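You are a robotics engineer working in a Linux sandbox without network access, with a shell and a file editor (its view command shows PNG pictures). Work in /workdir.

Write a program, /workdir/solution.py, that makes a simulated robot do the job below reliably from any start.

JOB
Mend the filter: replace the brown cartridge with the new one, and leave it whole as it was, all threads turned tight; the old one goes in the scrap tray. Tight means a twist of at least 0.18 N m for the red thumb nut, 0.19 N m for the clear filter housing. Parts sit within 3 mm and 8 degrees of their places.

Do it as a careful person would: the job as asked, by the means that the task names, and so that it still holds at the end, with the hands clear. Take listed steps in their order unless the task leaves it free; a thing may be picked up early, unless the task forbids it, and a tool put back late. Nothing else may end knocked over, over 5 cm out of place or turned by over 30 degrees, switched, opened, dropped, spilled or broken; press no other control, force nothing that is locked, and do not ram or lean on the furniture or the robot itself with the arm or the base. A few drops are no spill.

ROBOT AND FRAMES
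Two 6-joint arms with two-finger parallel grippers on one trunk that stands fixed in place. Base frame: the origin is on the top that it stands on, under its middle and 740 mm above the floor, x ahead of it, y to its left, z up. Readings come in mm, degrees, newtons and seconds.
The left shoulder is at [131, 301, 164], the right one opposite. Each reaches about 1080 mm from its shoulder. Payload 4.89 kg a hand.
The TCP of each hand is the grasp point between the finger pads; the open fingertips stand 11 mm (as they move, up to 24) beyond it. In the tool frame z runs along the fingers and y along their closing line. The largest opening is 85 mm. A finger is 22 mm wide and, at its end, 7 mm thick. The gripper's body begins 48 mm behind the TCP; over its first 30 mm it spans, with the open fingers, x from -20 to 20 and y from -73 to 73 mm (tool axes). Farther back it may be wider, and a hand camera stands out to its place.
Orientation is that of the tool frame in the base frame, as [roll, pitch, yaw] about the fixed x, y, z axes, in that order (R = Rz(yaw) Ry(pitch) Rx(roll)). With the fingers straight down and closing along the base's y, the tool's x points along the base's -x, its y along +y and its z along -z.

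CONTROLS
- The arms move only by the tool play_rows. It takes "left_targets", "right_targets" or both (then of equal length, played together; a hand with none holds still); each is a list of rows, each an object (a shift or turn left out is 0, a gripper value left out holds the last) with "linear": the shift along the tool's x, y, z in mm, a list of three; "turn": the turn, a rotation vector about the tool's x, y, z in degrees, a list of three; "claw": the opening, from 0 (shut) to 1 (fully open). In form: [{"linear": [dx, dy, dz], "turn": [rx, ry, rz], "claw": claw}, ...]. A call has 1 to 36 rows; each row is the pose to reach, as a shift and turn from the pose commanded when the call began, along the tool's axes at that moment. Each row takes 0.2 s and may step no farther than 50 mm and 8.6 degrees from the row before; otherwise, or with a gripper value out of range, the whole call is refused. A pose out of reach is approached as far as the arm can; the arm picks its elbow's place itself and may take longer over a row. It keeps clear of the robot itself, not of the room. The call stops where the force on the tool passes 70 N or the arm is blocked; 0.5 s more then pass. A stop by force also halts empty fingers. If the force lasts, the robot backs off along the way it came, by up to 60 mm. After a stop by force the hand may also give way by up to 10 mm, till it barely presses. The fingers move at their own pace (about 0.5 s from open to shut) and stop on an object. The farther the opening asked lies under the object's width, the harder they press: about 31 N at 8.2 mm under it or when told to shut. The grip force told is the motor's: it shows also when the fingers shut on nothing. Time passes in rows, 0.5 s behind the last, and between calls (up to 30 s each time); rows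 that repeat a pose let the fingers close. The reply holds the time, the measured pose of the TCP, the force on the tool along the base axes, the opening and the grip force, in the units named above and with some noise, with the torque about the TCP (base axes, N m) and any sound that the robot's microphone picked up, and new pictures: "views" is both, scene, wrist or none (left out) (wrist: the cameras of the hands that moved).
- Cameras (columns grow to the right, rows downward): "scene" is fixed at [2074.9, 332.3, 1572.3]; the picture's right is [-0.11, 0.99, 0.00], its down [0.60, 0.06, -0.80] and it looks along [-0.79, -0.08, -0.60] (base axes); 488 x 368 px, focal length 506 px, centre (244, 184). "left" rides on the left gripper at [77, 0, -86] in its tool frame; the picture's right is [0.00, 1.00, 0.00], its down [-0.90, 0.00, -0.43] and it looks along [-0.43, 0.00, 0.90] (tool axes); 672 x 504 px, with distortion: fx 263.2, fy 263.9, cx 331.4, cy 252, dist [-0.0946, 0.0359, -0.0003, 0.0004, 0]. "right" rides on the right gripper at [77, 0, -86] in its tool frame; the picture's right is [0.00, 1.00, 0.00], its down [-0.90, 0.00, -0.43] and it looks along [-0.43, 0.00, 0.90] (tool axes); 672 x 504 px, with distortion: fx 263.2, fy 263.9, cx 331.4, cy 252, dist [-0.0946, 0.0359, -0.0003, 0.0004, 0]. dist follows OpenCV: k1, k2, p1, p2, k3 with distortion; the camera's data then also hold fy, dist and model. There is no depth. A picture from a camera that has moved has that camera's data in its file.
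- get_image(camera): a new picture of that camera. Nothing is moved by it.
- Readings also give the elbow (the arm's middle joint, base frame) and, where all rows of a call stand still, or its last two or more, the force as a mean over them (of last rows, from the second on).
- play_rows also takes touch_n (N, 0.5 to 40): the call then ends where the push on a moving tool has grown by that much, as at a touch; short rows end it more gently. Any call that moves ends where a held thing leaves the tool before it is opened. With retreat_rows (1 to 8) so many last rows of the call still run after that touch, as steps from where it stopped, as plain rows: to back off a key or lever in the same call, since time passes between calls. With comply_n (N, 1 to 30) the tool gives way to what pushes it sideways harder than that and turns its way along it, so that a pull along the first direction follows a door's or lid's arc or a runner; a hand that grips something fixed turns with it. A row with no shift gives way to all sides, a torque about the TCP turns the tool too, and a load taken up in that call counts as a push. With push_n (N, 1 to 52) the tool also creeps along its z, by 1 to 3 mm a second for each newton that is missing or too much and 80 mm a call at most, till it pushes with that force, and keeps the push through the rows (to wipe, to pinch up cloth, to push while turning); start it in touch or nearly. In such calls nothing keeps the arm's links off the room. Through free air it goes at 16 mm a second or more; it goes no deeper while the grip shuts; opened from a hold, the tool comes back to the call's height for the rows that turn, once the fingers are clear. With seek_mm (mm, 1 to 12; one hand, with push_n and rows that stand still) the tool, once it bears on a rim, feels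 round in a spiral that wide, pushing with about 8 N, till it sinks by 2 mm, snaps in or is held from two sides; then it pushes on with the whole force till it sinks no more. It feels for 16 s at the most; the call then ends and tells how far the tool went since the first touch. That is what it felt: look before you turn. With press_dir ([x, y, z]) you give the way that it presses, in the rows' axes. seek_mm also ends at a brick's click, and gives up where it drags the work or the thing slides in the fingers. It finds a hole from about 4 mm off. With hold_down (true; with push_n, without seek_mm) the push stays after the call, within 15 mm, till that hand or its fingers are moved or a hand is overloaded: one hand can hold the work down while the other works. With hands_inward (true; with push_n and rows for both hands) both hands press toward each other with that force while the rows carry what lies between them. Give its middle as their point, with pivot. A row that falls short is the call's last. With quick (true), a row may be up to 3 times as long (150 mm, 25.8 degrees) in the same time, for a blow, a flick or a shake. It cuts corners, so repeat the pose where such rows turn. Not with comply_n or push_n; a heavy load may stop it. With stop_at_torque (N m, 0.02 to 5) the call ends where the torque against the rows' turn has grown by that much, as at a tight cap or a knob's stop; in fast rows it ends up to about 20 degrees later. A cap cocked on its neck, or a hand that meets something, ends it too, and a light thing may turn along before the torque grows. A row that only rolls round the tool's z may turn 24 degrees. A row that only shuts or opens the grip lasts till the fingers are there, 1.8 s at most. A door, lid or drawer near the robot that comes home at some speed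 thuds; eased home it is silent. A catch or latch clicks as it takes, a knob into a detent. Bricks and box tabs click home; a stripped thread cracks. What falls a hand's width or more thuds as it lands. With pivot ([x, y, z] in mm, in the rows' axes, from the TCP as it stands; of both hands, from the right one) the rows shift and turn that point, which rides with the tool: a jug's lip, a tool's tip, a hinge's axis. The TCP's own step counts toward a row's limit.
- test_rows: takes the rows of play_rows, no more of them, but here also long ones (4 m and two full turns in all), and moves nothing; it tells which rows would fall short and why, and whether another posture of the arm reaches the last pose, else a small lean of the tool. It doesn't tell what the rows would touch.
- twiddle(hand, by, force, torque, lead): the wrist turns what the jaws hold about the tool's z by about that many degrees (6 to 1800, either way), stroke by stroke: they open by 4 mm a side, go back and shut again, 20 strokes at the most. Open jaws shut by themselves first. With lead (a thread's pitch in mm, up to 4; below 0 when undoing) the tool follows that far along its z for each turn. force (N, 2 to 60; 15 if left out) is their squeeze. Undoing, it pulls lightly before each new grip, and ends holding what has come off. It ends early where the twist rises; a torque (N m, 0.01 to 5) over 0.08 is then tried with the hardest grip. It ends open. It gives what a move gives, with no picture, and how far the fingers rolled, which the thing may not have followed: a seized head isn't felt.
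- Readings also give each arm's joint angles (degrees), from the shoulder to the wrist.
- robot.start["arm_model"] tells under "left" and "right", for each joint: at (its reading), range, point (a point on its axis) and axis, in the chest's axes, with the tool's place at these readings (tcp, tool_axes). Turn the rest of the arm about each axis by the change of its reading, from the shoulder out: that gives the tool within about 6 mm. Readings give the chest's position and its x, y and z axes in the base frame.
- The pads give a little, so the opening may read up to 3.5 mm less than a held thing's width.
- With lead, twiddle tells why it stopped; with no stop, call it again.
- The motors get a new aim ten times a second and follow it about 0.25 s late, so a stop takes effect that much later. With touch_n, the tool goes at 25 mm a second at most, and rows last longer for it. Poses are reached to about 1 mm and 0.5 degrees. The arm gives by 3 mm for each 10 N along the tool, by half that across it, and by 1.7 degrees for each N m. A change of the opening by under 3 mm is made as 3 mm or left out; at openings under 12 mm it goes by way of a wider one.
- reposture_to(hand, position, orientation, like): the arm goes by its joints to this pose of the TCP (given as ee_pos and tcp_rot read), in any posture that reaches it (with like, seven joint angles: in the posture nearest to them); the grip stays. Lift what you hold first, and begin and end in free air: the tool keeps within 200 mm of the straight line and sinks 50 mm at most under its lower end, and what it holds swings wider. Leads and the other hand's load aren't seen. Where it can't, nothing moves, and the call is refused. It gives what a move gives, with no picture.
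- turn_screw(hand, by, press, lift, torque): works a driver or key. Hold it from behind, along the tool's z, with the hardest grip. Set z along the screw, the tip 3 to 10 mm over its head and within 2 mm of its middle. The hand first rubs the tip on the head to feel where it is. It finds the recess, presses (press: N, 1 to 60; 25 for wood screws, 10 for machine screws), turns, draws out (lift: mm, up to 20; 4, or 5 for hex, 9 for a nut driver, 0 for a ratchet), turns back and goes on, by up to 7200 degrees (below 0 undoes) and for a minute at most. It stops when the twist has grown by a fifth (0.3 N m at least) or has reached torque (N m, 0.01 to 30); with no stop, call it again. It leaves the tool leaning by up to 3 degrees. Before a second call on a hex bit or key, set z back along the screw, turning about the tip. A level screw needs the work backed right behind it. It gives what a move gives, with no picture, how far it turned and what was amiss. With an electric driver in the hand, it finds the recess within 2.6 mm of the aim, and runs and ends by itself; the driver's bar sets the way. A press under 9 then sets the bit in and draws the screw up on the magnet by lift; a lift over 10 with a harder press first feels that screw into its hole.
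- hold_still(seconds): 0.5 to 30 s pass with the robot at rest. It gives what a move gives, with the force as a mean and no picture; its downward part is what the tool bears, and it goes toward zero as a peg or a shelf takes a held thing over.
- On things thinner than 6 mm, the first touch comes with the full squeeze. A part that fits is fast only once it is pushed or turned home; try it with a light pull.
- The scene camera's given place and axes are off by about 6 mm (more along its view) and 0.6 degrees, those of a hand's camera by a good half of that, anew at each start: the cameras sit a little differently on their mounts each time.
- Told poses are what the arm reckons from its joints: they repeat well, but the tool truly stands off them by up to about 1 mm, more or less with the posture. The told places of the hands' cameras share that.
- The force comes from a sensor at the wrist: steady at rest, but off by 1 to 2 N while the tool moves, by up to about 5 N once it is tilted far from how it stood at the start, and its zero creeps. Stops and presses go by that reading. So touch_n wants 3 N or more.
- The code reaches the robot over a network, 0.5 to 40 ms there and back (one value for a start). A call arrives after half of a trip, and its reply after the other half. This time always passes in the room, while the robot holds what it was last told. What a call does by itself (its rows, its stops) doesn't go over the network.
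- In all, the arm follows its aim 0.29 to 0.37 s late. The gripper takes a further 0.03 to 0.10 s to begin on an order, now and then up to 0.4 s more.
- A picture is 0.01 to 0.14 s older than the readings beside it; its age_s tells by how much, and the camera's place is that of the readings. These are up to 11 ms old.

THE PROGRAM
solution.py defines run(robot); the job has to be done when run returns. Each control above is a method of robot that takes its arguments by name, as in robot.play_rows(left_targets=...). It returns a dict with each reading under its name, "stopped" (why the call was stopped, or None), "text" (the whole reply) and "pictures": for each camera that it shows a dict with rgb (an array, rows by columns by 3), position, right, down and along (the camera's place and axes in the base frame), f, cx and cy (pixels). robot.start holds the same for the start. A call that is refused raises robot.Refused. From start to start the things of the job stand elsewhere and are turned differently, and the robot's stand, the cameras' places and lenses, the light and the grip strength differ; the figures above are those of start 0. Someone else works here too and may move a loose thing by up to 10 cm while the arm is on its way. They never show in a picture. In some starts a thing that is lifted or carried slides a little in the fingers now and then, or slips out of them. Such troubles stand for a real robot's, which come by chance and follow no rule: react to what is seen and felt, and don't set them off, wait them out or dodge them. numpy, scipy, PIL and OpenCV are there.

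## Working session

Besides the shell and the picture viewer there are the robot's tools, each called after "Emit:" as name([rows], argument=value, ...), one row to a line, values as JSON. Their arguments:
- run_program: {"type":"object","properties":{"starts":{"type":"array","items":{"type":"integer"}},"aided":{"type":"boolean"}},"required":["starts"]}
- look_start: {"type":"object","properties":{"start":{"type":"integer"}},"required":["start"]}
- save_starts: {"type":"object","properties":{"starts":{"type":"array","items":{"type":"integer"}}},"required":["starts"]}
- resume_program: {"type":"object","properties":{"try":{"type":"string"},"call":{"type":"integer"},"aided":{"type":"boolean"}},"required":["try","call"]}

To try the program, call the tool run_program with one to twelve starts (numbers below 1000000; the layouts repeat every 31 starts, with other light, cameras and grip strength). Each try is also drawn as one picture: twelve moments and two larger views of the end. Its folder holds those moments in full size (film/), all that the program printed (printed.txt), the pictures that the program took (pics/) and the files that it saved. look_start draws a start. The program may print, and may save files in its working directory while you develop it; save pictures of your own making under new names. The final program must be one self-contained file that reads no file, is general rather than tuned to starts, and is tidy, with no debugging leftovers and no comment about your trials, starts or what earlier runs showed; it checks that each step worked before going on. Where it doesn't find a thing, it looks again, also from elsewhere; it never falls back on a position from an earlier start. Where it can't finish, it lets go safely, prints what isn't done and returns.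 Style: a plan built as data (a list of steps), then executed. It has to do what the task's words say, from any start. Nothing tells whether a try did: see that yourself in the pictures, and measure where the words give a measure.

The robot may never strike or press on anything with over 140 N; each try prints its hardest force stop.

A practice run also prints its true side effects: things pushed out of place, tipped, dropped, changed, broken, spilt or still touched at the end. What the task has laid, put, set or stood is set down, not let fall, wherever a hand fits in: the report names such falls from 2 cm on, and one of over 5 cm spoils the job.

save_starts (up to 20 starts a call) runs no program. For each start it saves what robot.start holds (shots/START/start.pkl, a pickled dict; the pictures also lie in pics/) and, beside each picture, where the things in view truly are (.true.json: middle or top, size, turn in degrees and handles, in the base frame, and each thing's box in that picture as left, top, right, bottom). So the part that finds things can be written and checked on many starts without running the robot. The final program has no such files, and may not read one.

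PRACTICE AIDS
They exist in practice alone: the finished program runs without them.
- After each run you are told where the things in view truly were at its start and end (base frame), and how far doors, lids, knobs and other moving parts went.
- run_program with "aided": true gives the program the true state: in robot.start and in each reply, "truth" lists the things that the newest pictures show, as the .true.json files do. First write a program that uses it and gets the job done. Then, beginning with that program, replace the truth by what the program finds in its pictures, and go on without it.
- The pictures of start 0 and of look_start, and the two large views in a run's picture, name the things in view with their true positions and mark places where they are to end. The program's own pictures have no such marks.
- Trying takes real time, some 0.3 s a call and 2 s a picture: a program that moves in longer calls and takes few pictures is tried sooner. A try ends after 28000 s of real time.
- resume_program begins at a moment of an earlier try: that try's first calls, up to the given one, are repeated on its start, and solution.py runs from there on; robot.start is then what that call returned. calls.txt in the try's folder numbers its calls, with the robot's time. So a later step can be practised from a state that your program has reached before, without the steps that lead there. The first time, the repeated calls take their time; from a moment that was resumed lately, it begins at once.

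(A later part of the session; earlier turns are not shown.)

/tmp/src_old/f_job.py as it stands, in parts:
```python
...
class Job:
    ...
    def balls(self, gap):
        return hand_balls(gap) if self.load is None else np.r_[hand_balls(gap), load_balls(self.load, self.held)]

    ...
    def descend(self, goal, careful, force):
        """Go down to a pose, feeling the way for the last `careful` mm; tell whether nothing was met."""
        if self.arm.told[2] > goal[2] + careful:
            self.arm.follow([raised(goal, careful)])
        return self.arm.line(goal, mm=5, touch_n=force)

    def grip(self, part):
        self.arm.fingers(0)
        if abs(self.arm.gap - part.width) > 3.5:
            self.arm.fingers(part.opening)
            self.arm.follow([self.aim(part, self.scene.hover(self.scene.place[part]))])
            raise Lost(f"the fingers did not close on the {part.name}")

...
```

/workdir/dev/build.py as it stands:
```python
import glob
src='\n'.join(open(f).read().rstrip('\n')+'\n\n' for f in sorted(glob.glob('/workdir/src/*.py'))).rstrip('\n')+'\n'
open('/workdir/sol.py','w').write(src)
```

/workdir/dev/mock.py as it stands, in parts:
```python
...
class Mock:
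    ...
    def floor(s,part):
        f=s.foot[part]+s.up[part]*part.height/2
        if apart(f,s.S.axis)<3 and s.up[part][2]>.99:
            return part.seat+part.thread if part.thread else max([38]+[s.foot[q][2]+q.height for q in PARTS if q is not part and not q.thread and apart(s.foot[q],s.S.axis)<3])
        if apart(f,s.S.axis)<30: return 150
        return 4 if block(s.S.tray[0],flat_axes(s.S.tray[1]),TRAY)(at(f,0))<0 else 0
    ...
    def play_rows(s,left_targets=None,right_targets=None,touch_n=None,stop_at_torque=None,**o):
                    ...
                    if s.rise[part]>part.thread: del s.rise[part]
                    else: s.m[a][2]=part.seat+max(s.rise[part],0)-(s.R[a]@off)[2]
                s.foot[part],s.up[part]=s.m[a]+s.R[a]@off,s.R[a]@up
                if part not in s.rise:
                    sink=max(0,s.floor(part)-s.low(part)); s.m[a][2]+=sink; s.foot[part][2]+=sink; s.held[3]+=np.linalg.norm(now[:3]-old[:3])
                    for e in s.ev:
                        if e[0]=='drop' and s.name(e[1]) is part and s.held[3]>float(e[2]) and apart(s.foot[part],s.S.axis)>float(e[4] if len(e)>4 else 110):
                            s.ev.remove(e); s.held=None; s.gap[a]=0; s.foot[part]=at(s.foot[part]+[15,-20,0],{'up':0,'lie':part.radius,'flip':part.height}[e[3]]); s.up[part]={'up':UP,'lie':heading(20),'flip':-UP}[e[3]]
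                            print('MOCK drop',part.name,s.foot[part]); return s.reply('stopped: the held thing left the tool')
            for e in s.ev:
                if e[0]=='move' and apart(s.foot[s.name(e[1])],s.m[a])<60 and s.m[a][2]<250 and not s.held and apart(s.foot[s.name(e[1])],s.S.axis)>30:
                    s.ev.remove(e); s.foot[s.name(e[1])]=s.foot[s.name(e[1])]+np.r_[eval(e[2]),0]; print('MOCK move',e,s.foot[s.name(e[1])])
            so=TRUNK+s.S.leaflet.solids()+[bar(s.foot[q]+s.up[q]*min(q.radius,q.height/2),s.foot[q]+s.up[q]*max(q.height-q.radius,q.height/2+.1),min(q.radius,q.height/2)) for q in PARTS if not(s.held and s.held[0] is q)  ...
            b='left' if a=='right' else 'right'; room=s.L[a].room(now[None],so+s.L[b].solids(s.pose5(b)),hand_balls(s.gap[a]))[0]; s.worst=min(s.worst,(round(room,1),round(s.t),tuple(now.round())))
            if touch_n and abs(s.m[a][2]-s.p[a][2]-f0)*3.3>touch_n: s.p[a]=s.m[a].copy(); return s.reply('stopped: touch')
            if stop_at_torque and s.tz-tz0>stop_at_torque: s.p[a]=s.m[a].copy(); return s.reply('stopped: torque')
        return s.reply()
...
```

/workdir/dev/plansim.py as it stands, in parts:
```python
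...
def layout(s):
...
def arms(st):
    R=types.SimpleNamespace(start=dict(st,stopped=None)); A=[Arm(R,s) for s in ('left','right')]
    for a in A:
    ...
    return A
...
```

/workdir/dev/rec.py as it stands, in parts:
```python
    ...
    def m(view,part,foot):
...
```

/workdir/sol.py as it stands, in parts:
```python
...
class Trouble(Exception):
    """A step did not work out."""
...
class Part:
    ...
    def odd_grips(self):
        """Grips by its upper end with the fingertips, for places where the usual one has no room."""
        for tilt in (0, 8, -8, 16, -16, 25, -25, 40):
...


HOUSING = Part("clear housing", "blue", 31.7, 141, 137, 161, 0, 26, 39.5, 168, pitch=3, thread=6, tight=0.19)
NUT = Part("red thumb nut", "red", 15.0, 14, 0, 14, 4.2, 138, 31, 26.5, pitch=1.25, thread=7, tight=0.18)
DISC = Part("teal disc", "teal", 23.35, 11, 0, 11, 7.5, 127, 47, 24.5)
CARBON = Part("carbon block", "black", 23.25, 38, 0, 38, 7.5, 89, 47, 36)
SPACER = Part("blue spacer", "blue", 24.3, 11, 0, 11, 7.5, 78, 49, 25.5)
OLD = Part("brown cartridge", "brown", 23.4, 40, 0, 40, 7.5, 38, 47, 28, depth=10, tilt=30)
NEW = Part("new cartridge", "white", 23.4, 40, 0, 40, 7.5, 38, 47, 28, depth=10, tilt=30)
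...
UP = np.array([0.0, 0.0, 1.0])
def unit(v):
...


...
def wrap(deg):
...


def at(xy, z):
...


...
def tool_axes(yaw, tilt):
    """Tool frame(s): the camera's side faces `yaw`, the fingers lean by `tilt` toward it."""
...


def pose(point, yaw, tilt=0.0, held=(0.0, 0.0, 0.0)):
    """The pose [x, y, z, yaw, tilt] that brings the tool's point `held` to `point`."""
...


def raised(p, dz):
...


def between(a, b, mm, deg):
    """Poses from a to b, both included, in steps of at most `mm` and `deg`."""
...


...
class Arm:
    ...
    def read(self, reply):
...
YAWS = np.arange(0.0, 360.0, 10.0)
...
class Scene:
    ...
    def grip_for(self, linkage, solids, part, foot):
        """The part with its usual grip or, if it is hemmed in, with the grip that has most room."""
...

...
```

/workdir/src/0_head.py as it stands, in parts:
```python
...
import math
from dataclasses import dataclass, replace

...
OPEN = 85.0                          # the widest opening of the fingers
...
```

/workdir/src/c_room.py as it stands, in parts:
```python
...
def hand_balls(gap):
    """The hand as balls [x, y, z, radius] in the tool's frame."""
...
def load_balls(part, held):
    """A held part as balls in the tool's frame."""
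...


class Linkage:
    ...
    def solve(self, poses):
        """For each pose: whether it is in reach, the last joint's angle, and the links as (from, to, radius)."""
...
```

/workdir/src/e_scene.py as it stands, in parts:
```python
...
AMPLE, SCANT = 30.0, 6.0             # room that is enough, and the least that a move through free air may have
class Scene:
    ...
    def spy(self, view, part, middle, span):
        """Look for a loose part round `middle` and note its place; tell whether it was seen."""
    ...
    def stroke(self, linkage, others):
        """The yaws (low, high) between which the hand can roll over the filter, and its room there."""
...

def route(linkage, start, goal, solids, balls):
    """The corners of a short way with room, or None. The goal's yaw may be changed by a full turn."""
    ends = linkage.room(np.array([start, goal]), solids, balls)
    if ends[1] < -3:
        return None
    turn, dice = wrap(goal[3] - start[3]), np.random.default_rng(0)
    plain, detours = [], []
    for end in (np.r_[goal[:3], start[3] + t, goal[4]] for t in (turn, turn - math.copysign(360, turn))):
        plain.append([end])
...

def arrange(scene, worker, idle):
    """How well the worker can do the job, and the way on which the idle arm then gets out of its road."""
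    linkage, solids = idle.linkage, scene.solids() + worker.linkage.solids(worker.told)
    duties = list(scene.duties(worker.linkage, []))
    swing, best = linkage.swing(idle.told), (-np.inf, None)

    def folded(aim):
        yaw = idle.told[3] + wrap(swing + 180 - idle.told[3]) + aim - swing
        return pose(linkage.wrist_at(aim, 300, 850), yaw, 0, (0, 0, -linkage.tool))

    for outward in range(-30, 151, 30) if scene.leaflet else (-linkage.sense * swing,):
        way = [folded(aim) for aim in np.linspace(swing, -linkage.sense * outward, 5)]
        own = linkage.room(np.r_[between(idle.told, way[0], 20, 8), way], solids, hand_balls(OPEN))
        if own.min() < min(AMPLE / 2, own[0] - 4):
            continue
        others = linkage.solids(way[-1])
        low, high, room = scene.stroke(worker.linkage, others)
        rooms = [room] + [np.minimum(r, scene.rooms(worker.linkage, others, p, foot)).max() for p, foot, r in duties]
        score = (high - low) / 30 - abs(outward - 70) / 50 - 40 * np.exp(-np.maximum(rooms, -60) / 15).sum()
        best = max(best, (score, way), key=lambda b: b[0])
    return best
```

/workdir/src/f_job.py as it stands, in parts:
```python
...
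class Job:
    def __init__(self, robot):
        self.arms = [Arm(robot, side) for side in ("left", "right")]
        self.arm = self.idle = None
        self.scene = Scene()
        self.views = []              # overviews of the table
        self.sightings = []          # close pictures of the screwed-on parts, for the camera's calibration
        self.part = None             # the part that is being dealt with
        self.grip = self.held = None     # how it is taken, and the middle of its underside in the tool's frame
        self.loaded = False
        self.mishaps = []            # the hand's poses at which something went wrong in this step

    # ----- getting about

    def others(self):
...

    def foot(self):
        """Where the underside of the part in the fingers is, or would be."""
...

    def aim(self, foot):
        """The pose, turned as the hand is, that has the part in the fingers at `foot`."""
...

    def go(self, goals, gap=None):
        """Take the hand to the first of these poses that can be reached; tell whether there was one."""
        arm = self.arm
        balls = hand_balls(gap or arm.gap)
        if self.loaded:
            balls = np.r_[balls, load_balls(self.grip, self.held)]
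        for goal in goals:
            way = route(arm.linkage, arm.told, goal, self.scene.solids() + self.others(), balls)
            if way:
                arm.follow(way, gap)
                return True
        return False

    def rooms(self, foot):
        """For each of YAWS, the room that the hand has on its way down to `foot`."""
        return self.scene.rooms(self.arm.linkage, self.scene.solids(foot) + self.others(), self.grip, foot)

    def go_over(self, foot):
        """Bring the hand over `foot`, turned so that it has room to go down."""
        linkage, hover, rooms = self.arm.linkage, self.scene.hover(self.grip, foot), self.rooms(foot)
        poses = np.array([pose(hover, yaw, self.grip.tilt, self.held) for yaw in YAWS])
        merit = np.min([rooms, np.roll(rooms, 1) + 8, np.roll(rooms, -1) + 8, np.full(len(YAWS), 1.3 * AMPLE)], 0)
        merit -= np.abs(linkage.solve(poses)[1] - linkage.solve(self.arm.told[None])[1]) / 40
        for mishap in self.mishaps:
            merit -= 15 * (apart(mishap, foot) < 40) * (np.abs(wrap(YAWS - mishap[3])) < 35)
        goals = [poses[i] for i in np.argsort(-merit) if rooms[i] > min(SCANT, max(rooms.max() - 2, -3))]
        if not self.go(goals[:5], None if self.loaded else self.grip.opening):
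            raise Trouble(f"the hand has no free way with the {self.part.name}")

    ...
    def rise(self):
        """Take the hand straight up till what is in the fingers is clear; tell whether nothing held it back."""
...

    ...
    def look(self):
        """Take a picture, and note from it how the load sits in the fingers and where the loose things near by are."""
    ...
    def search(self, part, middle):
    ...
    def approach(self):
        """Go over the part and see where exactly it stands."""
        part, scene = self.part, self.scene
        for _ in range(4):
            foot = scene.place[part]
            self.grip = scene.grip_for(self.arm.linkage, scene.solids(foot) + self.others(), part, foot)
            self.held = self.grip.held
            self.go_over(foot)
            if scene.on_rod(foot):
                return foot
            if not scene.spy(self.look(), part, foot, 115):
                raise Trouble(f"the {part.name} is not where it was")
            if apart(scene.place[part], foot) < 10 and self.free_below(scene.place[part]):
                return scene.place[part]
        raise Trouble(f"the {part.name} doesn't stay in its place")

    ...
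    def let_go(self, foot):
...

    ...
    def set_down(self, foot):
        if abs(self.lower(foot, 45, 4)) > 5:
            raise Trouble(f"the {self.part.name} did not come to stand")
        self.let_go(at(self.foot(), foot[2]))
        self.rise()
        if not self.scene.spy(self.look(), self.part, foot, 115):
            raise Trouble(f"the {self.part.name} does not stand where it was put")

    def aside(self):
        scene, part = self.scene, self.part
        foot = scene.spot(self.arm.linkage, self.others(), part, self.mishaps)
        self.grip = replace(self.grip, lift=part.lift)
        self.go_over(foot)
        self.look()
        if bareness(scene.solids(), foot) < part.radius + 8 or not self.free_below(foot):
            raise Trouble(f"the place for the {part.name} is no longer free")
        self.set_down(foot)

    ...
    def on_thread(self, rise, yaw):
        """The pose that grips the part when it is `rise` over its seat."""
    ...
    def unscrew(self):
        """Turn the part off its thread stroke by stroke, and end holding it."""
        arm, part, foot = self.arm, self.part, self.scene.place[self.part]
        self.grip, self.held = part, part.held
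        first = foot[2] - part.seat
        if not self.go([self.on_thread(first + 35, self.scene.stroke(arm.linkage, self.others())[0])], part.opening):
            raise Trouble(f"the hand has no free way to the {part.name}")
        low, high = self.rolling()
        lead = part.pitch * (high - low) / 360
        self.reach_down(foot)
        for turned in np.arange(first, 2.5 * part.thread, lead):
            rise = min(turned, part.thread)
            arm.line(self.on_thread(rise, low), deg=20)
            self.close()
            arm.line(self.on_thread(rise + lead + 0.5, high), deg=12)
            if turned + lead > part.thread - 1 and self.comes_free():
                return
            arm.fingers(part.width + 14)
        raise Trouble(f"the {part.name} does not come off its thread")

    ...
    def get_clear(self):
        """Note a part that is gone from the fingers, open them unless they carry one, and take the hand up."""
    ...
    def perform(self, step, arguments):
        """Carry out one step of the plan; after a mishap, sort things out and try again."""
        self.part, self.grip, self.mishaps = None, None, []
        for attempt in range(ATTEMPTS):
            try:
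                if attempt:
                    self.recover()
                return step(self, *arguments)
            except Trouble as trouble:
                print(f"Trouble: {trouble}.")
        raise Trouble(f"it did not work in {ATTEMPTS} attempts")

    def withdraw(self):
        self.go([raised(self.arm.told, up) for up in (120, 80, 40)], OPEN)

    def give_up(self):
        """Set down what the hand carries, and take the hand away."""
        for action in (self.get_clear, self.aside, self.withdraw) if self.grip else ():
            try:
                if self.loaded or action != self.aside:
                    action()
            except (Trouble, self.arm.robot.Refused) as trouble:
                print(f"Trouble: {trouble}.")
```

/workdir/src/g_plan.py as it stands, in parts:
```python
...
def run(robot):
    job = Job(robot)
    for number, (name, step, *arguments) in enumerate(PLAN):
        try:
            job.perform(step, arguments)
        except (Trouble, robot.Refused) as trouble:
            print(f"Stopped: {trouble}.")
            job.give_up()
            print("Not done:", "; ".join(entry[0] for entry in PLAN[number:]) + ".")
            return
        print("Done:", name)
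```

```bash
cd /workdir && export OMP_NUM_THREADS=1; m(){ timeout 280 python3 dev/mock.py "$@" > /tmp/mock_$1.txt 2>&1; grep -E "^(Trouble|Stopped|END|MOCK|Traceback|[A-Za-z]*Error)" /tmp/mock_$1.txt | cut -c1-260; }; (m 3 move:NEW:60,-70 drop:DISC:60:up; m 8 drop:HOUSING:20:up:0 ) > /tmp/a.txt & (m 10; m 5 drop:NUT:10:up:0 drop:NEW:100:flip) > /tmp/b.txt; wait; cat /tmp/a.txt /tmp/b.txt
```

```text
MOCK drop teal disc [369.  14.   0.]
Trouble: what the hand held slipped out of it.
MOCK move ['move', 'NEW', '60,-70'] [ 383. -142.    0.]
Trouble: the new cartridge is not where it was.
END ['3', 'move:NEW:60,-70', 'drop:DISC:60:up'] t 638 pics 57 cpu 125 least room [33.3, 293, [106.0, -154.0, 206.0, 30.0, -0.0]] rise [-0.11, -0.07] [[0, 0, 26], [0, 0, 138], [0, 0, 127], [0, 0, 89], [0, 0, 78], [265, 192, 4], [0, 0, 38]]
MOCK drop clear housing [245.  80.   0.]
Trouble: what the hand held slipped out of it.
Trouble: the clear housing is not to be seen.
Trouble: the clear housing is not to be seen.
Trouble: the clear housing is not to be seen.
Trouble: the clear housing is not to be seen.
Trouble: the clear housing is not to be seen.
Stopped: it did not work in 6 attempts.
END ['8', 'drop:HOUSING:20:up:0'] t 318 pics 74 cpu 190 least room [15.7, 136, [300.0, 244.0, 320.0, 154.0, 15.0]] rise [-0.1] [[15, -20, 0], [0, 0, 138], [0, 0, 127], [0, 0, 89], [0, 0, 78], [0, 0, 38], [85, 7, 0]]
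Trouble: the hand has no free way with the new cartridge.
Trouble: the hand has no free way with the new cartridge.
Trouble: the hand has no free way with the new cartridge.
Trouble: the hand has no free way with the new cartridge.
Trouble: the hand has no free way with the new cartridge.
Trouble: the hand has no free way with the new cartridge.
Stopped: it did not work in 6 attempts.
Trouble: the hand has no free way with the new cartridge.
MOCK fall new cartridge 70.00000000000037
END ['10'] t 359 pics 36 cpu 145 least room [0.5, 33, [120.0, -120.0, 370.0, 90.0, 20.0]] rise [] [[160, -60, 0], [-120, -120, 0], [0, 240, 0], [240, 40, 0], [-200, -100, 0], [135, 182, 4], [-24, 88, 0]]
MOCK drop red thumb nut [  55.7 -144.     0. ]
Trouble: what the hand held slipped out of it.
Trouble: the red thumb nut is not to be seen.
Trouble: the red thumb nut is not to be seen.
Trouble: the red thumb nut is not to be seen.
Trouble: the red thumb nut is not to be seen.
Trouble: the red thumb nut is not to be seen.
Stopped: it did not work in 6 attempts.
END ['5', 'drop:NUT:10:up:0', 'drop:NEW:100:flip'] t 455 pics 75 cpu 200 least room [30.4, 31, [242.0, -290.0, 518.0, -149.0, 36.0]] rise [] [[180, -20, 0], [6, -24, 0], [0, 0, 127], [0, 0, 89], [0, 0, 78], [0, 0, 38], [42, -89, 0]]
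```

```bash
cd /workdir && grep -A30 "Done: put the brown" /tmp/mock_10.txt | cut -c1-200 | head -24; grep "over \|arrange" /tmp/mock_10.txt | cut -c1-120 | head -20
```

```text
Done: put the brown cartridge in the scrap tray
    over [ 95.9 -32.    0. ] tilt -8 yaw -10 room 2 of 2
    spy v36 new True [ 96. -32.   0.] TRUE (array([ 96., -32.,   0.]), 0)
    spot (distance,distance,distance,distance) new () -> [ -80. -120.    0.] [4s]
Trouble: the hand has no free way with the new cartridge.
    spot (distance,distance,distance,distance) new ([ 97.9 -32.4  70.  -10.   -8. ]) -> [ -80. -120.    0.] [5s]
Trouble: the hand has no free way with the new cartridge.
    spot (distance,distance,distance,distance) new ([ 97.9 -32.4  70.  -10.   -8. ],[ 97.9 -32.4 118.  -10.   -8. ]) -> [ -80. -120.    0.] [6s]
Trouble: the hand has no free way with the new cartridge.
    spot (distance,distance,distance,distance) new ([ 97.9 -32.4  70.  -10.   -8. ],[ 97.9 -32.4 118.  -10.   -8. ],[ 97.9 -32.4 118.  -10.   -8. ]) -> [ -80. -120.    0.] [5s]
Trouble: the hand has no free way with the new cartridge.
    spot (distance,distance,distance,distance) new ([ 97.9 -32.4  70.  -10.   -8. ],[ 97.9 -32.4 118.  -10.   -8. ],[ 97.9 -32.4 118.  -10.   -8. ],[ 97.9 -32.4 118.  -10.   -8. ]) -> [ -80. -120.    
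Trouble: the hand has no free way with the new cartridge.
    spot (distance,distance,distance,distance) new ([ 97.9 -32.4  70.  -10.   -8. ],[ 97.9 -32.4 118.  -10.   -8. ],[ 97.9 -32.4 118.  -10.   -8. ],[ 97.9 -32.4 118.  -10.   -8. ]) -> [ -80. -120.    
Trouble: the hand has no free way with the new cartridge.
Stopped: it did not work in 6 attempts.
    spot (distance,distance,distance,distance) new ([ 97.9 -32.4  70.  -10.   -8. ],[ 97.9 -32.4 118.  -10.   -8. ],[ 97.9 -32.4 118.  -10.   -8. ],[ 97.9 -32.4 118.  -10.   -8. ]) -> [ -80. -120.    
Trouble: the hand has no free way with the new cartridge.
MOCK fall new cartridge 70.00000000000037
Not done: put the new cartridge on; put the spacer back; put the carbon block back; put the disc back; screw the nut on tight; screw the housing on tight; take the hand away.
END ['10'] t 359 pics 36 cpu 145 least room [0.5, 33, [120.0, -120.0, 370.0, 90.0, 20.0]] rise [] [[160, -60, 0], [-120, -120, 0], [0, 240, 0], [240, 40, 0], [-200, -100, 0], [135, 182, 4], [-24, 88, 
    arrange -> (-43.11,([ 388.6 -414.6  608.3  156.9    0. ],[ 376.3 -509.3  608.3  140.1    0. ],[ 337.2 -596.5  608.3 
    arrange -> (-50.57,([212.2 128.8 608.  141.7   0. ],[319.6 218.5 608.  166.3   0. ],[379.9 344.7 608.  190.8   0. ],
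    over [ 280. -180.    0.] tilt 0.0 yaw 190 room 62 of 62
    over [  -0. -240.    0.] tilt 0.0 yaw 160 room 38 of 44
    over [ 120. -120.  127.] tilt 0.0 yaw 220 room 40 of 59
    over [120. 120.   0.] tilt 0.0 yaw 190 room 40 of 41
    over [ 120. -120.   89.] tilt 0.0 yaw 230 room 42 of 55
    over [360. -80.   0.] tilt 0.0 yaw 180 room 40 of 46
    over [ 120. -120.   78.] tilt 0.0 yaw 100 room 40 of 55
    over [ -80. -220.    0.] tilt 0.0 yaw 130 room 36 of 36
    over [ 120. -120.   38.] tilt 30 yaw 70 room 48 of 48
    over [255.  62.   4.] tilt 30 yaw 160 room 23 of 23
    over [ 95.9 -32.    0. ] tilt -8 yaw -10 room 2 of 2
```

```bash
cd /workdir && python3 - <<'E'
def sub(f,a,b):
    s=open(f).read(); assert s.count(a)==1,(f,a,s.count(a)); open(f,'w').write(s.replace(a,b))
def cut(f,a,b,new):
    s=open(f).read(); i=s.index(a); j=s.index(b,i) if b else len(s); open(f,'w').write(s[:i]+new+s[j:])
cut('src/e_scene.py','def route(','def arrange','''def way_out(linkage, start, solids, balls):
    """Poses, the given one first, that lead step by step from a tight place to a roomier one."""
    steps = np.array(list(itertools.product((0, -3, 3), (0, -3, 3), (0, 6), (0, -3, 3), (0, -2, 2))), float)
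    way = [start]
    for _ in range(40):
        rooms = linkage.room(way[-1] + steps, solids, balls)
        best = np.argmax(rooms + 0.1 * steps[:, 2] - 0.01 * np.abs(steps).sum(1))
        if rooms[0] > 2 * SCANT or best == 0:
            break
        way.append(way[-1] + steps[best])
    return way


def route(linkage, start, goal, solids, balls):
    """The corners of a short way with room, or None. The goal's yaw may be changed by a full turn."""
    leave, arrive = (way_out(linkage, p, solids, balls) for p in (start, goal))
    start, goal = leave[-1], arrive[-1]
    turn, dice = wrap(goal[3] - start[3]), np.random.default_rng(0)
    plain, detours = [], []
    for end in (np.r_[goal[:3], start[3] + t, goal[4]] for t in (turn, turn - math.copysign(360, turn))):
        plain.append([end])
        for lift in (0, 50, 100, 170, 250):
            a, b = (raised(p, max(start[2], end[2]) + lift - p[2]) for p in (start, end))
            plain.append([a, b, end])
            for spread in (40, 110, 110) * 9:
                corner = a + dice.uniform(0, 1, 2)[[0, 0, 0, 1, 1]] * (b - a) + np.r_[dice.normal(0, spread, 2), 0, 0, 0]
                detours += [[a, corner, b, end], [a, corner, end], [corner, b, end]]
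    ends = linkage.room(np.array([start, goal]), solids, balls)
    length = lambda way: np.linalg.norm(np.diff([start, *way], axis=0) * [1, 1, 1, 3, 3], axis=1).sum()
    most, best = SCANT, None
    for way in sorted(plain + detours, key=lambda way: length(way) + 150 * (not any(way is w for w in plain))):
        way = [b for a, b in zip([start] + way, way) if np.abs(b - a).max() > 1 or b is way[-1]]
        poses = np.concatenate([between(a, b, 12, 8) for a, b in zip([start] + way, way)])
        if linkage.solve(poses)[0].all():
            rooms = linkage.room(poses, solids, balls)
            at_ends = np.minimum(*(room - 2 + np.linalg.norm(poses[:, :3] - p[:3], axis=1) / 25
                                   for p, room in zip((start, goal), ends)))
            least = rooms[rooms < at_ends].min(initial=AMPLE)
            if least > most:
                most, best = least, way
            if most >= 0.8 * AMPLE:
                break
    return best and leave[1:] + best + [p + best[-1] - goal for p in arrive[-2::-1]]


''')
sub('src/f_job.py','''    def go(self, goals, gap=None):
        """Take the hand to the first of these poses that can be reached; tell whether there was one."""
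        arm = self.arm
''','''    def go(self, goals, gap=None, least=SCANT):
        """Take the hand to the first of these poses that has room and can be reached; tell whether there was one."""
        arm, solids = self.arm, self.scene.solids() + self.others()
''')
sub('src/f_job.py','''            way = route(arm.linkage, arm.told, goal, self.scene.solids() + self.others(), balls)
''','''            way = arm.linkage.room(goal[None], solids, balls)[0] > least and route(arm.linkage, arm.told, goal, solids, balls)
''')
sub('src/f_job.py','''        linkage, hover, rooms = self.arm.linkage, self.scene.hover(self.grip, foot), self.rooms(foot)
''','''        linkage, rooms = self.arm.linkage, self.rooms(foot)
        hover = self.scene.hover(self.part if self.loaded else self.grip, foot)
''')
sub('src/f_job.py','''self.go(goals[:5], None if self.loaded else self.grip.opening)''','''self.go(goals[:5], None if self.loaded else self.grip.opening, -3)''')
sub('src/f_job.py','''        self.grip = replace(self.grip, lift=part.lift)
''','')
sub('src/f_job.py','''        if not self.go([self.on_thread(first + 35, self.scene.stroke(arm.linkage, self.others())[0])], part.opening):
''','''        low, _, _ = self.scene.stroke(arm.linkage, self.others())
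        if not self.go([self.on_thread(first + 35, low)], part.opening, 0):
''')
cut('src/f_job.py','    def withdraw(self):',None,'''    def withdraw(self):
        self.go([raised(self.arm.told, up) for up in (120, 80, 40)], OPEN)

    def lay_down(self):
        """Lower the load onto whatever is under it, and let go."""
        self.arm.descend(self.aim(at(self.foot(), -7)), 400, 4)
        self.let_go(self.foot())

    def give_up(self, failures):
        """Set down what the hand carries, and take the hand away."""
        if self.grip:
            with suppress(*failures):
                self.get_clear()
            for action in (self.aside, self.lay_down):
                with suppress(*failures):
                    if self.loaded:
                        action()
            with suppress(*failures):
                self.withdraw()
''')
sub('src/0_head.py','from dataclasses','from contextlib import suppress\nfrom dataclasses')
sub('src/g_plan.py','''    job = Job(robot)
''','''    job, failures = Job(robot), (Trouble, robot.Refused)
''')
sub('src/g_plan.py','except (Trouble, robot.Refused) as','except failures as')
sub('src/g_plan.py','job.give_up()','job.give_up(failures)')
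sub('dev/mock.py','''                            print('MOCK drop',''','''                            dd=s.foot[part]-[15,-20,0]-s.S.axis
                            if math.hypot(*dd[:2])<4:
                                s.foot[part]=at(s.S.axis,0); s.up[part]=UP; s.foot[part][2]=s.floor(part)
                                if part.thread: s.rise[part]=part.thread
                            elif math.hypot(*dd[:2])<130: s.foot[part]=at(s.S.axis+130*unit(at(dd,0)),s.foot[part][2])
                            print('MOCK drop',''')
E
python3 dev/build.py; cat > dev/m.sh <<'E'
#!/bin/bash
# usage: m.sh layout events...   (short summary of a mock run)
cd /workdir; OMP_NUM_THREADS=1 timeout 500 python3 dev/mock.py "$@" > /tmp/mock_$1.txt 2>&1; grep -E "^(Trouble|Stopped|END|MOCK|Traceback|[A-Za-z]*Error)" /tmp/mock_$1.txt | uniq -c | cut -c6-280
E
chmod +x dev/m.sh; (dev/m.sh 8 drop:HOUSING:20:up:0; dev/m.sh 12 ) > /tmp/a.txt & (dev/m.sh 10; dev/m.sh 5 drop:NUT:10:up:0 drop:NEW:100:flip) > /tmp/b.txt; wait; cat /tmp/a.txt /tmp/b.txt
```

```text
 1 MOCK drop clear housing [230. 100.  32.]
 1 Trouble: what the hand held slipped out of it.
 1 END ['8', 'drop:HOUSING:20:up:0'] t 682 pics 57 cpu 161 least room [14.3, 372, [321.0, 105.0, 47.0, 160.0, 25.0]] rise [-0.11, -0.07] [[0, 0, 26], [0, 0, 138], [0, 0, 127], [0, 0, 89], [0, 0, 78], [-77, -280, 4], [0, 0, 38]]
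 1 END ['12'] t 652 pics 56 cpu 119 least room [11.8, 328, [45.0, -121.0, 75.0, 10.0, 30.0]] rise [-0.11, -0.07] [[0, 0, 26], [0, 0, 138], [0, 0, 127], [0, 0, 89], [0, 0, 78], [118, 204, 4], [0, 0, 38]]
 6 Trouble: the hand has no free way with the new cartridge.
 1 Stopped: it did not work in 6 attempts.
 1 END ['10'] t 361 pics 35 cpu 158 least room [2.6, 356, [98.0, -32.0, 46.0, -10.0, -8.0]] rise [] [[160, -60, 0], [-120, -120, 0], [0, 240, 0], [240, 40, 0], [-200, -100, 0], [135, 182, 4], [-24, 88, 0]]
 1 MOCK drop red thumb nut [ -69.5 -171.2    0. ]
 1 Trouble: what the hand held slipped out of it.
 1 END ['5', 'drop:NUT:10:up:0', 'drop:NEW:100:flip'] t 667 pics 55 cpu 155 least room [11.8, 351, [45.0, -121.0, 75.0, 10.0, 30.0]] rise [-0.11, -0.07] [[0, 0, 26], [0, 0, 138], [0, 0, 127], [0, 0, 89], [0, 0, 78], [185, 245, 4], [0, 0, 38]]
```

```bash
cd /workdir && cat > /tmp/t.py <<'E'
import sys; sys.path[:0]=['/workdir','/workdir/dev']
from plansim import *
np.set_printoptions(precision=1,suppress=True,linewidth=200)
st,S=layout(10); A=arms(st)
for p in (HOUSING,NUT,DISC,CARBON,SPACER,OLD): del S.place[p]
foot=S.place[NEW]
for w in A:
  for g in [NEW,*NEW.odd_grips()]:
    r=S.rooms(w.linkage,S.solids(foot),g,foot); print(w.side,g.tilt,'%.1f'%r.max(),YAWS[r.argmax()],end=' | ')
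  print()
w=A[0]; g=S.grip_for(w.linkage,S.solids(foot),NEW,foot); yaw=YAWS[S.rooms(w.linkage,S.solids(foot),g,foot).argmax()]
del S.place[NEW]; so=S.solids(); balls=np.r_[hand_balls(47),load_balls(g,g.held)]
p=pose(S.hover(g,foot),yaw,g.tilt,g.held); W=np.array(way_out(w.linkage,p,so,balls)); print(np.c_[W,w.linkage.room(W,so,balls)])
P=W[-1][:3]+balls[:,:3]@tool_axes(W[-1][3],W[-1][4]).T
for i,s in enumerate(so):
    d=s(P)-balls[:,3]
    if d.min()<20: print(i,d.min().round(1),balls[d.argmin()])
E
python3 /tmp/t.py
```

```text
left 30 -18.9 80.0 | left 0 -8.5 120.0 | left 8 -9.4 140.0 | left -8 2.6 340.0 | left 16 -7.3 150.0 | left -16 -6.0 340.0 | left 25 -13.4 70.0 | left -25 -13.4 250.0 | left 40 -6.7 70.0 | 
right 30 -20.6 220.0 | right 0 -8.5 120.0 | right 8 -9.4 140.0 | right -8 2.6 340.0 | right 16 -7.3 150.0 | right -16 -6.0 340.0 | right 25 -15.8 160.0 | right -25 -13.4 250.0 | right 40 -19.9 130.0 | 
[[ 97.8 -32.7  70.  340.   -8.    1.1]
 [ 94.8 -29.7  76.  337.   -8.    7.6]
 [ 97.8 -26.7  76.  337.  -10.    8.4]
 [100.8 -23.7  76.  334.  -12.    9.2]
 [103.8 -20.7  76.  334.  -12.    9.8]]
1 9.8 [-5.  29.5 -9.9  7. ]
5 11.1 [  0.  24. -68.  22.]
6 9.8 [19.7  9.2 39.6  7. ]
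```

```bash
cd /workdir && sed -i 's/rooms + 0.1 \* steps\[:, 2\]/rooms + 0.4 * steps[:, 2]/' src/e_scene.py && python3 dev/build.py && cat >> /tmp/t.py <<'E'
for goal in ((-80,-120),(200,-250),(300,30)):
  for yaw in (0,130):
    t0=time.time(); r=route(w.linkage,p,pose(at(goal,70),yaw,g.tilt,g.held),so,balls); print(goal,yaw,r and np.array(r[-3:]).round(),r and len(r),'%.1fs'%(time.time()-t0))
E
python3 /tmp/t.py | tail -n +3
```

```text
[[ 97.8 -32.7  70.  340.   -8.    1.1]
 [ 94.8 -29.7  76.  337.   -8.    7.6]
 [ 97.8 -26.7  76.  337.  -10.    8.4]
 [100.8 -23.7  76.  334.  -12.    9.2]
 [103.8 -20.7  76.  334.  -12.    9.8]
 [106.8 -20.7  82.  331.  -10.    7.9]
 [109.8 -20.7  82.  334.  -10.    9.6]
 [112.8 -17.7  88.  334.   -8.    8.8]
 [115.8 -14.7  94.  334.  -10.    7.8]
 [118.8 -11.7 100.  331.  -10.    7.4]
 [118.8  -8.7 106.  331.  -10.    8. ]
 [118.8  -5.7 112.  334.   -8.    8.7]
 [118.8  -2.7 118.  337.   -6.    9.4]
 [121.8   0.3 124.  337.   -8.    9.5]
 [121.8   3.3 130.  337.   -8.   11. ]
 [121.8   6.3 136.  334.   -8.   11.7]
 [121.8   9.3 142.  337.   -6.   12.4]]
1 12.7 [ 1.5  0.  24.6 25.4]
5 12.4 [22.1  0.  39.3  7. ]
(-80, -120) 0 [[ -72. -126.  130.  354.  -12.]
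 [ -75. -123.  124.  357.  -10.]
 [ -78. -120.  118.  360.   -8.]] 25 1.3s
(-80, -120) 130 None None 7.9s
(200, -250) 0 [[ 122.    9.  242.  337.   -6.]
 [ 202. -250.  242.  360.   -8.]
 [ 202. -250.  118.  360.   -8.]] 19 1.1s
(200, -250) 130 [[ 122.    9.  192.  337.   -6.]
 [ 198. -171.  192.  446.   -7.]
 [ 199. -248.  118.  490.   -8.]] 19 1.4s
(300, 30) 0 [[122.   9. 192. 337.  -6.]
 [302.  30. 192. 360.  -8.]
 [302.  30. 118. 360.  -8.]] 19 0.8s
(300, 30) 130 [[122.   9. 192. 337.  -6.]
 [299.  32. 192. 490.  -8.]
 [299.  32. 118. 490.  -8.]] 19 0.8s
```

```bash
cd /workdir && python3 - <<'E'
def sub(f,a,b):
    s=open(f).read(); assert s.count(a)==1,(f,a,s.count(a)); open(f,'w').write(s.replace(a,b))
f='src/f_job.py'
sub(f,'''        self.mishaps = []            # the hand's poses at which something went wrong in this step
''','''        self.mishaps = []            # the hand's poses at which something went wrong in this step
        self.spots = []              # the places on the table that were tried in this step
''')
sub(f,'''        return self.scene.rooms(self.arm.linkage, self.scene.solids(foot) + self.others(), self.grip, foot)
''','''        grip = replace(self.grip, lift=self.part.lift) if self.loaded else self.grip
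        return self.scene.rooms(self.arm.linkage, self.scene.solids(foot) + self.others(), grip, foot)
''')
sub(f,'''part, self.mishaps)
''','''part, self.spots)
        self.spots.append(foot)
''')
sub(f,'self.part, self.grip, self.mishaps = None, None, []','self.part, self.grip, self.mishaps, self.spots = None, None, [], []')
E
python3 dev/build.py; (dev/m.sh 10 rows) > /tmp/a.txt & (dev/m.sh 20 move:NUT:-50,60 drop:OLD:200:up) > /tmp/b.txt; wait; cat /tmp/a.txt /tmp/b.txt
```

```text
 6 Trouble: the hand has no free way with the new cartridge.
 1 Stopped: it did not work in 6 attempts.
 1 END ['10', 'rows'] t 362 pics 35 cpu 496 least room [2.5, 357, [98.0, -32.0, 46.0, -10.0, -8.0]] rise [] [[160, -60, 0], [-120, -120, 0], [0, 240, 0], [240, 40, 0], [-200, -100, 0], [135, 182, 4], [-24, 88, 0]]
 1 MOCK move ['move', 'NUT', '-50,60'] [160. -60.   0.]
 1 MOCK drop brown cartridge [147.4 -33.9   0. ]
 1 Trouble: what the hand held slipped out of it.
 5 Trouble: the brown cartridge is not where it was.
 1 Stopped: it did not work in 6 attempts.
 1 END ['20', 'move:NUT:-50,60', 'drop:OLD:200:up'] t 371 pics 44 cpu 100 least room [11.8, 329, [45.0, -121.0, 75.0, 10.0, 30.0]] rise [] [[120, -120, 0], [110, 60, 0], [-160, -60, 0], [180, 0, 0], [180, 140, 0], [97, 86, 0], [-31, -146, 0]]
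```

```bash
cd /workdir && grep -A30 "Done: put the brown" /tmp/mock_10.txt | cut -c1-170 | head -24; grep -A14 "MOCK drop" /tmp/mock_20.txt | cut -c1-170
```

```text
Done: put the brown cartridge in the scrap tray
        . t338 [259.7  60.3 160.6 160.   30. ] at [259.7  60.3 160.6] f [0. 0. 0.] tz 0.00 gap 57.0 sq 0 
        . t344 [100.9 -32.3 160.6 -13.   -6. ] at [100.9 -32.3 160.6] f [0. 0. 0.] tz 0.00 gap 57.0 sq 0 
        . t345 [100.9 -32.3  76.  -13.   -6. ] at [100.9 -32.3  76. ] f [0. 0. 0.] tz 0.00 gap 57.0 sq 0 
        . t346 [ 97.9 -32.3  70.  -10.   -8. ] at [ 97.9 -32.3  70. ] f [0. 0. 0.] tz 0.00 gap 57.0 sq 0 
    over [ 95.9 -32.    0. ] tilt -8 yaw -10 room 2 of 2
    spy v35 new True [ 96. -32.   0.] TRUE (array([ 96., -32.,   0.]), 0)
        . t347 [ 97.9 -32.3  70.  -10.   -8. ] at [ 97.9 -32.3  70. ] f [0. 0. 0.] tz 0.00 gap 57.0 sq 0 
        . t349 [ 97.9 -32.3  48.  -10.   -8. ] at [ 97.9 -32.3  48. ] f [0. 0. 0.] tz 0.00 gap 57.0 sq 0 touch=6 
        . t349 [ 97.9 -32.3  48.  -10.   -8. ] at [ 97.9 -32.3  48. ] f [0. 0. 0.] tz 0.00 gap 47.0 sq 25 
        . t351 [ 97.9 -32.3  70.  -10.   -8. ] at [ 97.9 -32.3  70. ] f [0. 0. 0.] tz 0.00 gap 47.0 sq 25 touch=15 
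    spot (distance,distance,distance,distance) new () -> [ -80. -120.    0.] [4s]
Trouble: the hand has no free way with the new cartridge.
        . t351 [ 97.9 -32.3  70.  -10.   -8. ] at [ 97.9 -32.3  70. ] f [0. 0. 0.] tz 0.00 gap 47.0 sq 25 touch=15 
    spot (distance,distance,distance,distance) new ([ -80. -120.    0.]) -> [ 320. -300.    0.] [3s]
Trouble: the hand has no free way with the new cartridge.
        . t352 [ 97.9 -32.3  70.  -10.   -8. ] at [ 97.9 -32.3  70. ] f [0. 0. 0.] tz 0.00 gap 47.0 sq 25 touch=15 
    spot (distance,distance,distance,distance) new ([ -80. -120.    0.],[ 320. -300.    0.]) -> [ 380. -180.    0.] [6s]
Trouble: the hand has no free way with the new cartridge.
        . t353 [ 97.9 -32.3  70.  -10.   -8. ] at [ 97.9 -32.3  70. ] f [0. 0. 0.] tz 0.00 gap 47.0 sq 25 touch=15 
    spot (distance,distance,distance,distance) new ([ -80. -120.    0.],[ 320. -300.    0.],[ 380. -180.    0.]) -> [ 360. -240.    0.] [6s]
Trouble: the hand has no free way with the new cartridge.
        . t353 [ 97.9 -32.3  70.  -10.   -8. ] at [ 97.9 -32.3  70. ] f [0. 0. 0.] tz 0.00 gap 47.0 sq 25 touch=15 
    spot (distance,distance,distance,distance) new ([ -80. -120.    0.],[ 320. -300.    0.],[ 380. -180.    0.],[ 360. -240.    0.]) -> [  80. -260.    0.] [6s]
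MOCK drop brown cartridge [147.4 -33.9   0. ]
        . t336 [178.7  -0.9 256.7 349.5  30. ] at [134.2 -40.9 256.7] gap 0.0 SLIP stopped: the held thing left the tool
Trouble: what the hand held slipped out of it.
    tray v34 True (array([125., 148.,   0.]), 65) TRUE None
    spy v34 brown False [139.2 -41.2   0. ] TRUE (array([147., -34.,   0.]), 0)
    tray v35 True (array([125., 148.,   0.]), 65) TRUE None
    spy v35 brown True [147.4 -33.9   0. ] TRUE (array([147., -34.,   0.]), 0)
    over [147.4 -33.9   0. ] tilt 30 yaw 150 room 8 of 9
    tray v36 True (array([125., 148.,   0.]), 65) TRUE None
    spy v36 brown False [147.4 -33.9   0. ] TRUE (array([147., -34.,   0.]), 0)
Trouble: the brown cartridge is not where it was.
    tray v37 True (array([125., 148.,   0.]), 65) TRUE None
    spy v37 brown True [147.5 -33.9   0. ] TRUE (array([147., -34.,   0.]), 0)
    over [147.5 -33.9   0. ] tilt 30 yaw 150 room 8 of 9
    tray v38 True (array([125., 148.,   0.]), 65) TRUE None
```

```bash
cd /workdir && grep -E "find_turn|calibrate|arrange" /tmp/mock_10.txt | cut -c1-200; cat > /tmp/t.py <<'E'
import sys; sys.path[:0]=['/workdir','/workdir/dev']
from plansim import *
np.set_printoptions(precision=1,suppress=True,linewidth=200)
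st,S=layout(10); A=arms(st)
for p in (HOUSING,NUT,DISC,CARBON,SPACER,OLD): del S.place[p]
foot=S.place.pop(NEW); g=list(NEW.odd_grips())[2]
for turn,yaw in itertools.product((44,46,48),(340,350)):
  S.turn=turn; w=A[0]; so=S.solids(); balls=np.r_[hand_balls(47),load_balls(g,g.held)]
  p=pose(S.hover(g,foot),yaw,g.tilt,g.held); t0=time.time(); W=np.array(way_out(w.linkage,p,so,balls)); print(turn,yaw,W[-1],w.linkage.room(W,so,balls),'%.1fs'%(time.time()-t0))
  r=route(w.linkage,p,pose((300,30,70),0,g.tilt,g.held),so,balls); print('   ',r and len(r))
E
python3 /tmp/t.py
```

```text
    find_turn (v1,v3,v4,v6) [ 120. -120.    0.] -> 44 
    arrange -> (-43.11,([ 388.6 -414.6  608.3  156.9    0. ],[ 376.3 -509.3  608.3  140.1    0. ],[ 337.2 -596.5  608.3  123.4    0. ],[ 274.7 -668.8  608.3  106.7    0. ])) [4s]
    arrange -> (-50.57,([212.2 128.8 608.  141.7   0. ],[319.6 218.5 608.  166.3   0. ],[379.9 344.7 608.  190.8   0. ],[382.2 484.6 608.  215.4   0. ])) 
    calibrate ((v13,housing),(v14,housing),(v15,housing),(v16,housing)) [ 120. -120.    0.] -> ([ 120. -120.    0.],[ 0.3 -0.3  0.5 -0.   0.   0. ],0.12) 
    find_turn (v1,v3,v4,v6) [ 120. -120.    0.] -> 46 
    calibrate ((v13,housing),(v14,housing),(v15,housing),(v16,housing)) [ 120. -120.    0.] -> ([ 120. -120.    0.],[ 0.3 -0.4  0.5 -0.   0.   0. ],0.09) 
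44 340 [103.8 -20.7  76.  337.  -12. ] [ 1.8  7.7  8.4  9.3 10.5] 0.3s
    7
44 350 [103.9 -17.3  76.  347.  -10. ] [ 1.9  7.3  8.4  9.2 10.  10.8] 0.3s
    8
46 340 [100.8 -20.7  76.  337.  -10. ] [0.4 7.4 8.  8.8 9.6] 0.3s
    None
46 350 [100.9 -20.3  76.  338.  -10. ] [0.3 7.3 8.  8.6 9.5 9.6] 0.2s
    None
48 340 [100.8 -20.7  76.  337.  -12. ] [-1.1  6.6  7.6  8.4  9. ] 0.3s
    None
48 350 [100.9 -17.3  76.  347.  -10. ] [-1.3  6.3  7.4  8.   8.7  9.3  9.3] 0.2s
    None
```

```bash
cd /workdir && python3 - <<'E'
def sub(f,a,b):
    s=open(f).read(); assert s.count(a)==1,(f,a,s.count(a)); open(f,'w').write(s.replace(a,b))
sub('src/e_scene.py','rooms + 0.4 * steps[:, 2] - 0.01','rooms + 2 * steps[:, 2] * (rooms > SCANT - 2) - 0.01')
sub('src/e_scene.py','(0, -3, 3), (0, 6), (0, -3, 3)','(0, -3, 3), (0, 4), (0, -3, 3)')
sub('src/e_scene.py','lead step by step from a tight place to a roomier one','lead step by step up out of a tight place')
f='src/f_job.py'
sub(f,'''        """Go over the part and see where exactly it stands."""''','''        """Go over the part and see where exactly it stands. After a mishap it has just been seen from elsewhere."""''')
sub(f,'''            if not scene.spy(self.look(), part, foot, 115):
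                raise Trouble(f"the {part.name} is not where it was")''','''            if not scene.spy(self.look(), part, foot, 115) and not self.mishaps:
                raise Trouble(f"the {part.name} is not where it was")''')
sub(f,'''            raise Trouble(f"the {self.part.name} does not stand where it was put")''','''            self.search(self.part, foot)''')
E
python3 dev/build.py; python3 /tmp/t.py; (dev/m.sh 10 rows) > /tmp/a.txt & (dev/m.sh 20 move:NUT:-50,60 drop:OLD:200:up) > /tmp/b.txt; wait; cat /tmp/a.txt /tmp/b.txt
```

```text
44 340 [121.8   6.3 142.  346.   -6. ] [ 1.8  8.4  6.9  5.4  5.   4.4  4.5  5.   4.9  5.6  6.4  6.9  7.2  8.7  9.4 10.2 10.5 12.  12.6] 1.0s
    21
44 350 [121.9   3.7 138.  347.   -6. ] [ 1.9  7.3  6.9  5.4  5.   4.8  4.6  5.   5.   5.7  6.5  7.   7.3  8.8  9.5 10.3 10.6 12. ] 0.9s
    20
46 340 [118.8  15.3 142.  349.    0. ] [ 0.4  7.   6.9  5.3  4.5  4.7  4.6  4.9  5.1  5.2  5.9  6.6  6.7  8.   8.9  9.4  9.7 10.8 12.2] 0.9s
    21
46 350 [121.9  12.7 154.  347.   -6. ] [ 0.3  6.7  6.9  5.3  4.6  4.8  4.6  5.   4.8  5.2  5.3  6.7  7.3  8.1  9.5  9.5  9.5  9.5  9.7 10.9 12.  12.3] 1.3s
    24
48 340 [115.8  24.3 154.  349.    2. ] [-1.1  5.6  6.9  5.3  4.5  4.1  4.4  4.4  4.3  4.4  4.5  5.1  5.7  5.9  6.9  8.1  8.1  8.9  9.4 10.  10.7 11.9 13.2] 1.2s
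    25
48 350 [118.9  24.7 146.  350.   -2. ] [-1.3  5.2  6.8  5.3  4.6  4.2  4.8  4.5  4.6  4.3  4.8  5.7  6.5  7.1  7.3  8.3  9.4  9.5 10.3 10.7 11.4 12.1] 0.8s
    24
 1 Trouble: the hand has no free way with the new cartridge.
 1 END ['10', 'rows'] t 674 pics 55 cpu 190 least room [2.7, 352, [98.0, -32.0, 48.0, -10.0, -8.0]] rise [-0.11, -0.07] [[0, 0, 26], [0, 0, 138], [0, 0, 127], [0, 0, 89], [0, 0, 78], [135, 182, 4], [0, 0, 38]]
 1 MOCK move ['move', 'NUT', '-50,60'] [160. -60.   0.]
 1 MOCK drop brown cartridge [147.4 -33.9   0. ]
 1 Trouble: what the hand held slipped out of it.
 1 END ['20', 'move:NUT:-50,60', 'drop:OLD:200:up'] t 658 pics 56 cpu 144 least room [11.8, 328, [45.0, -121.0, 75.0, 10.0, 30.0]] rise [-0.11, -0.08] [[0, 0, 26], [0, 0, 138], [0, 0, 127], [0, 0, 89], [0, 0, 78], [75, 268, 4], [0, 0, 38]]
```

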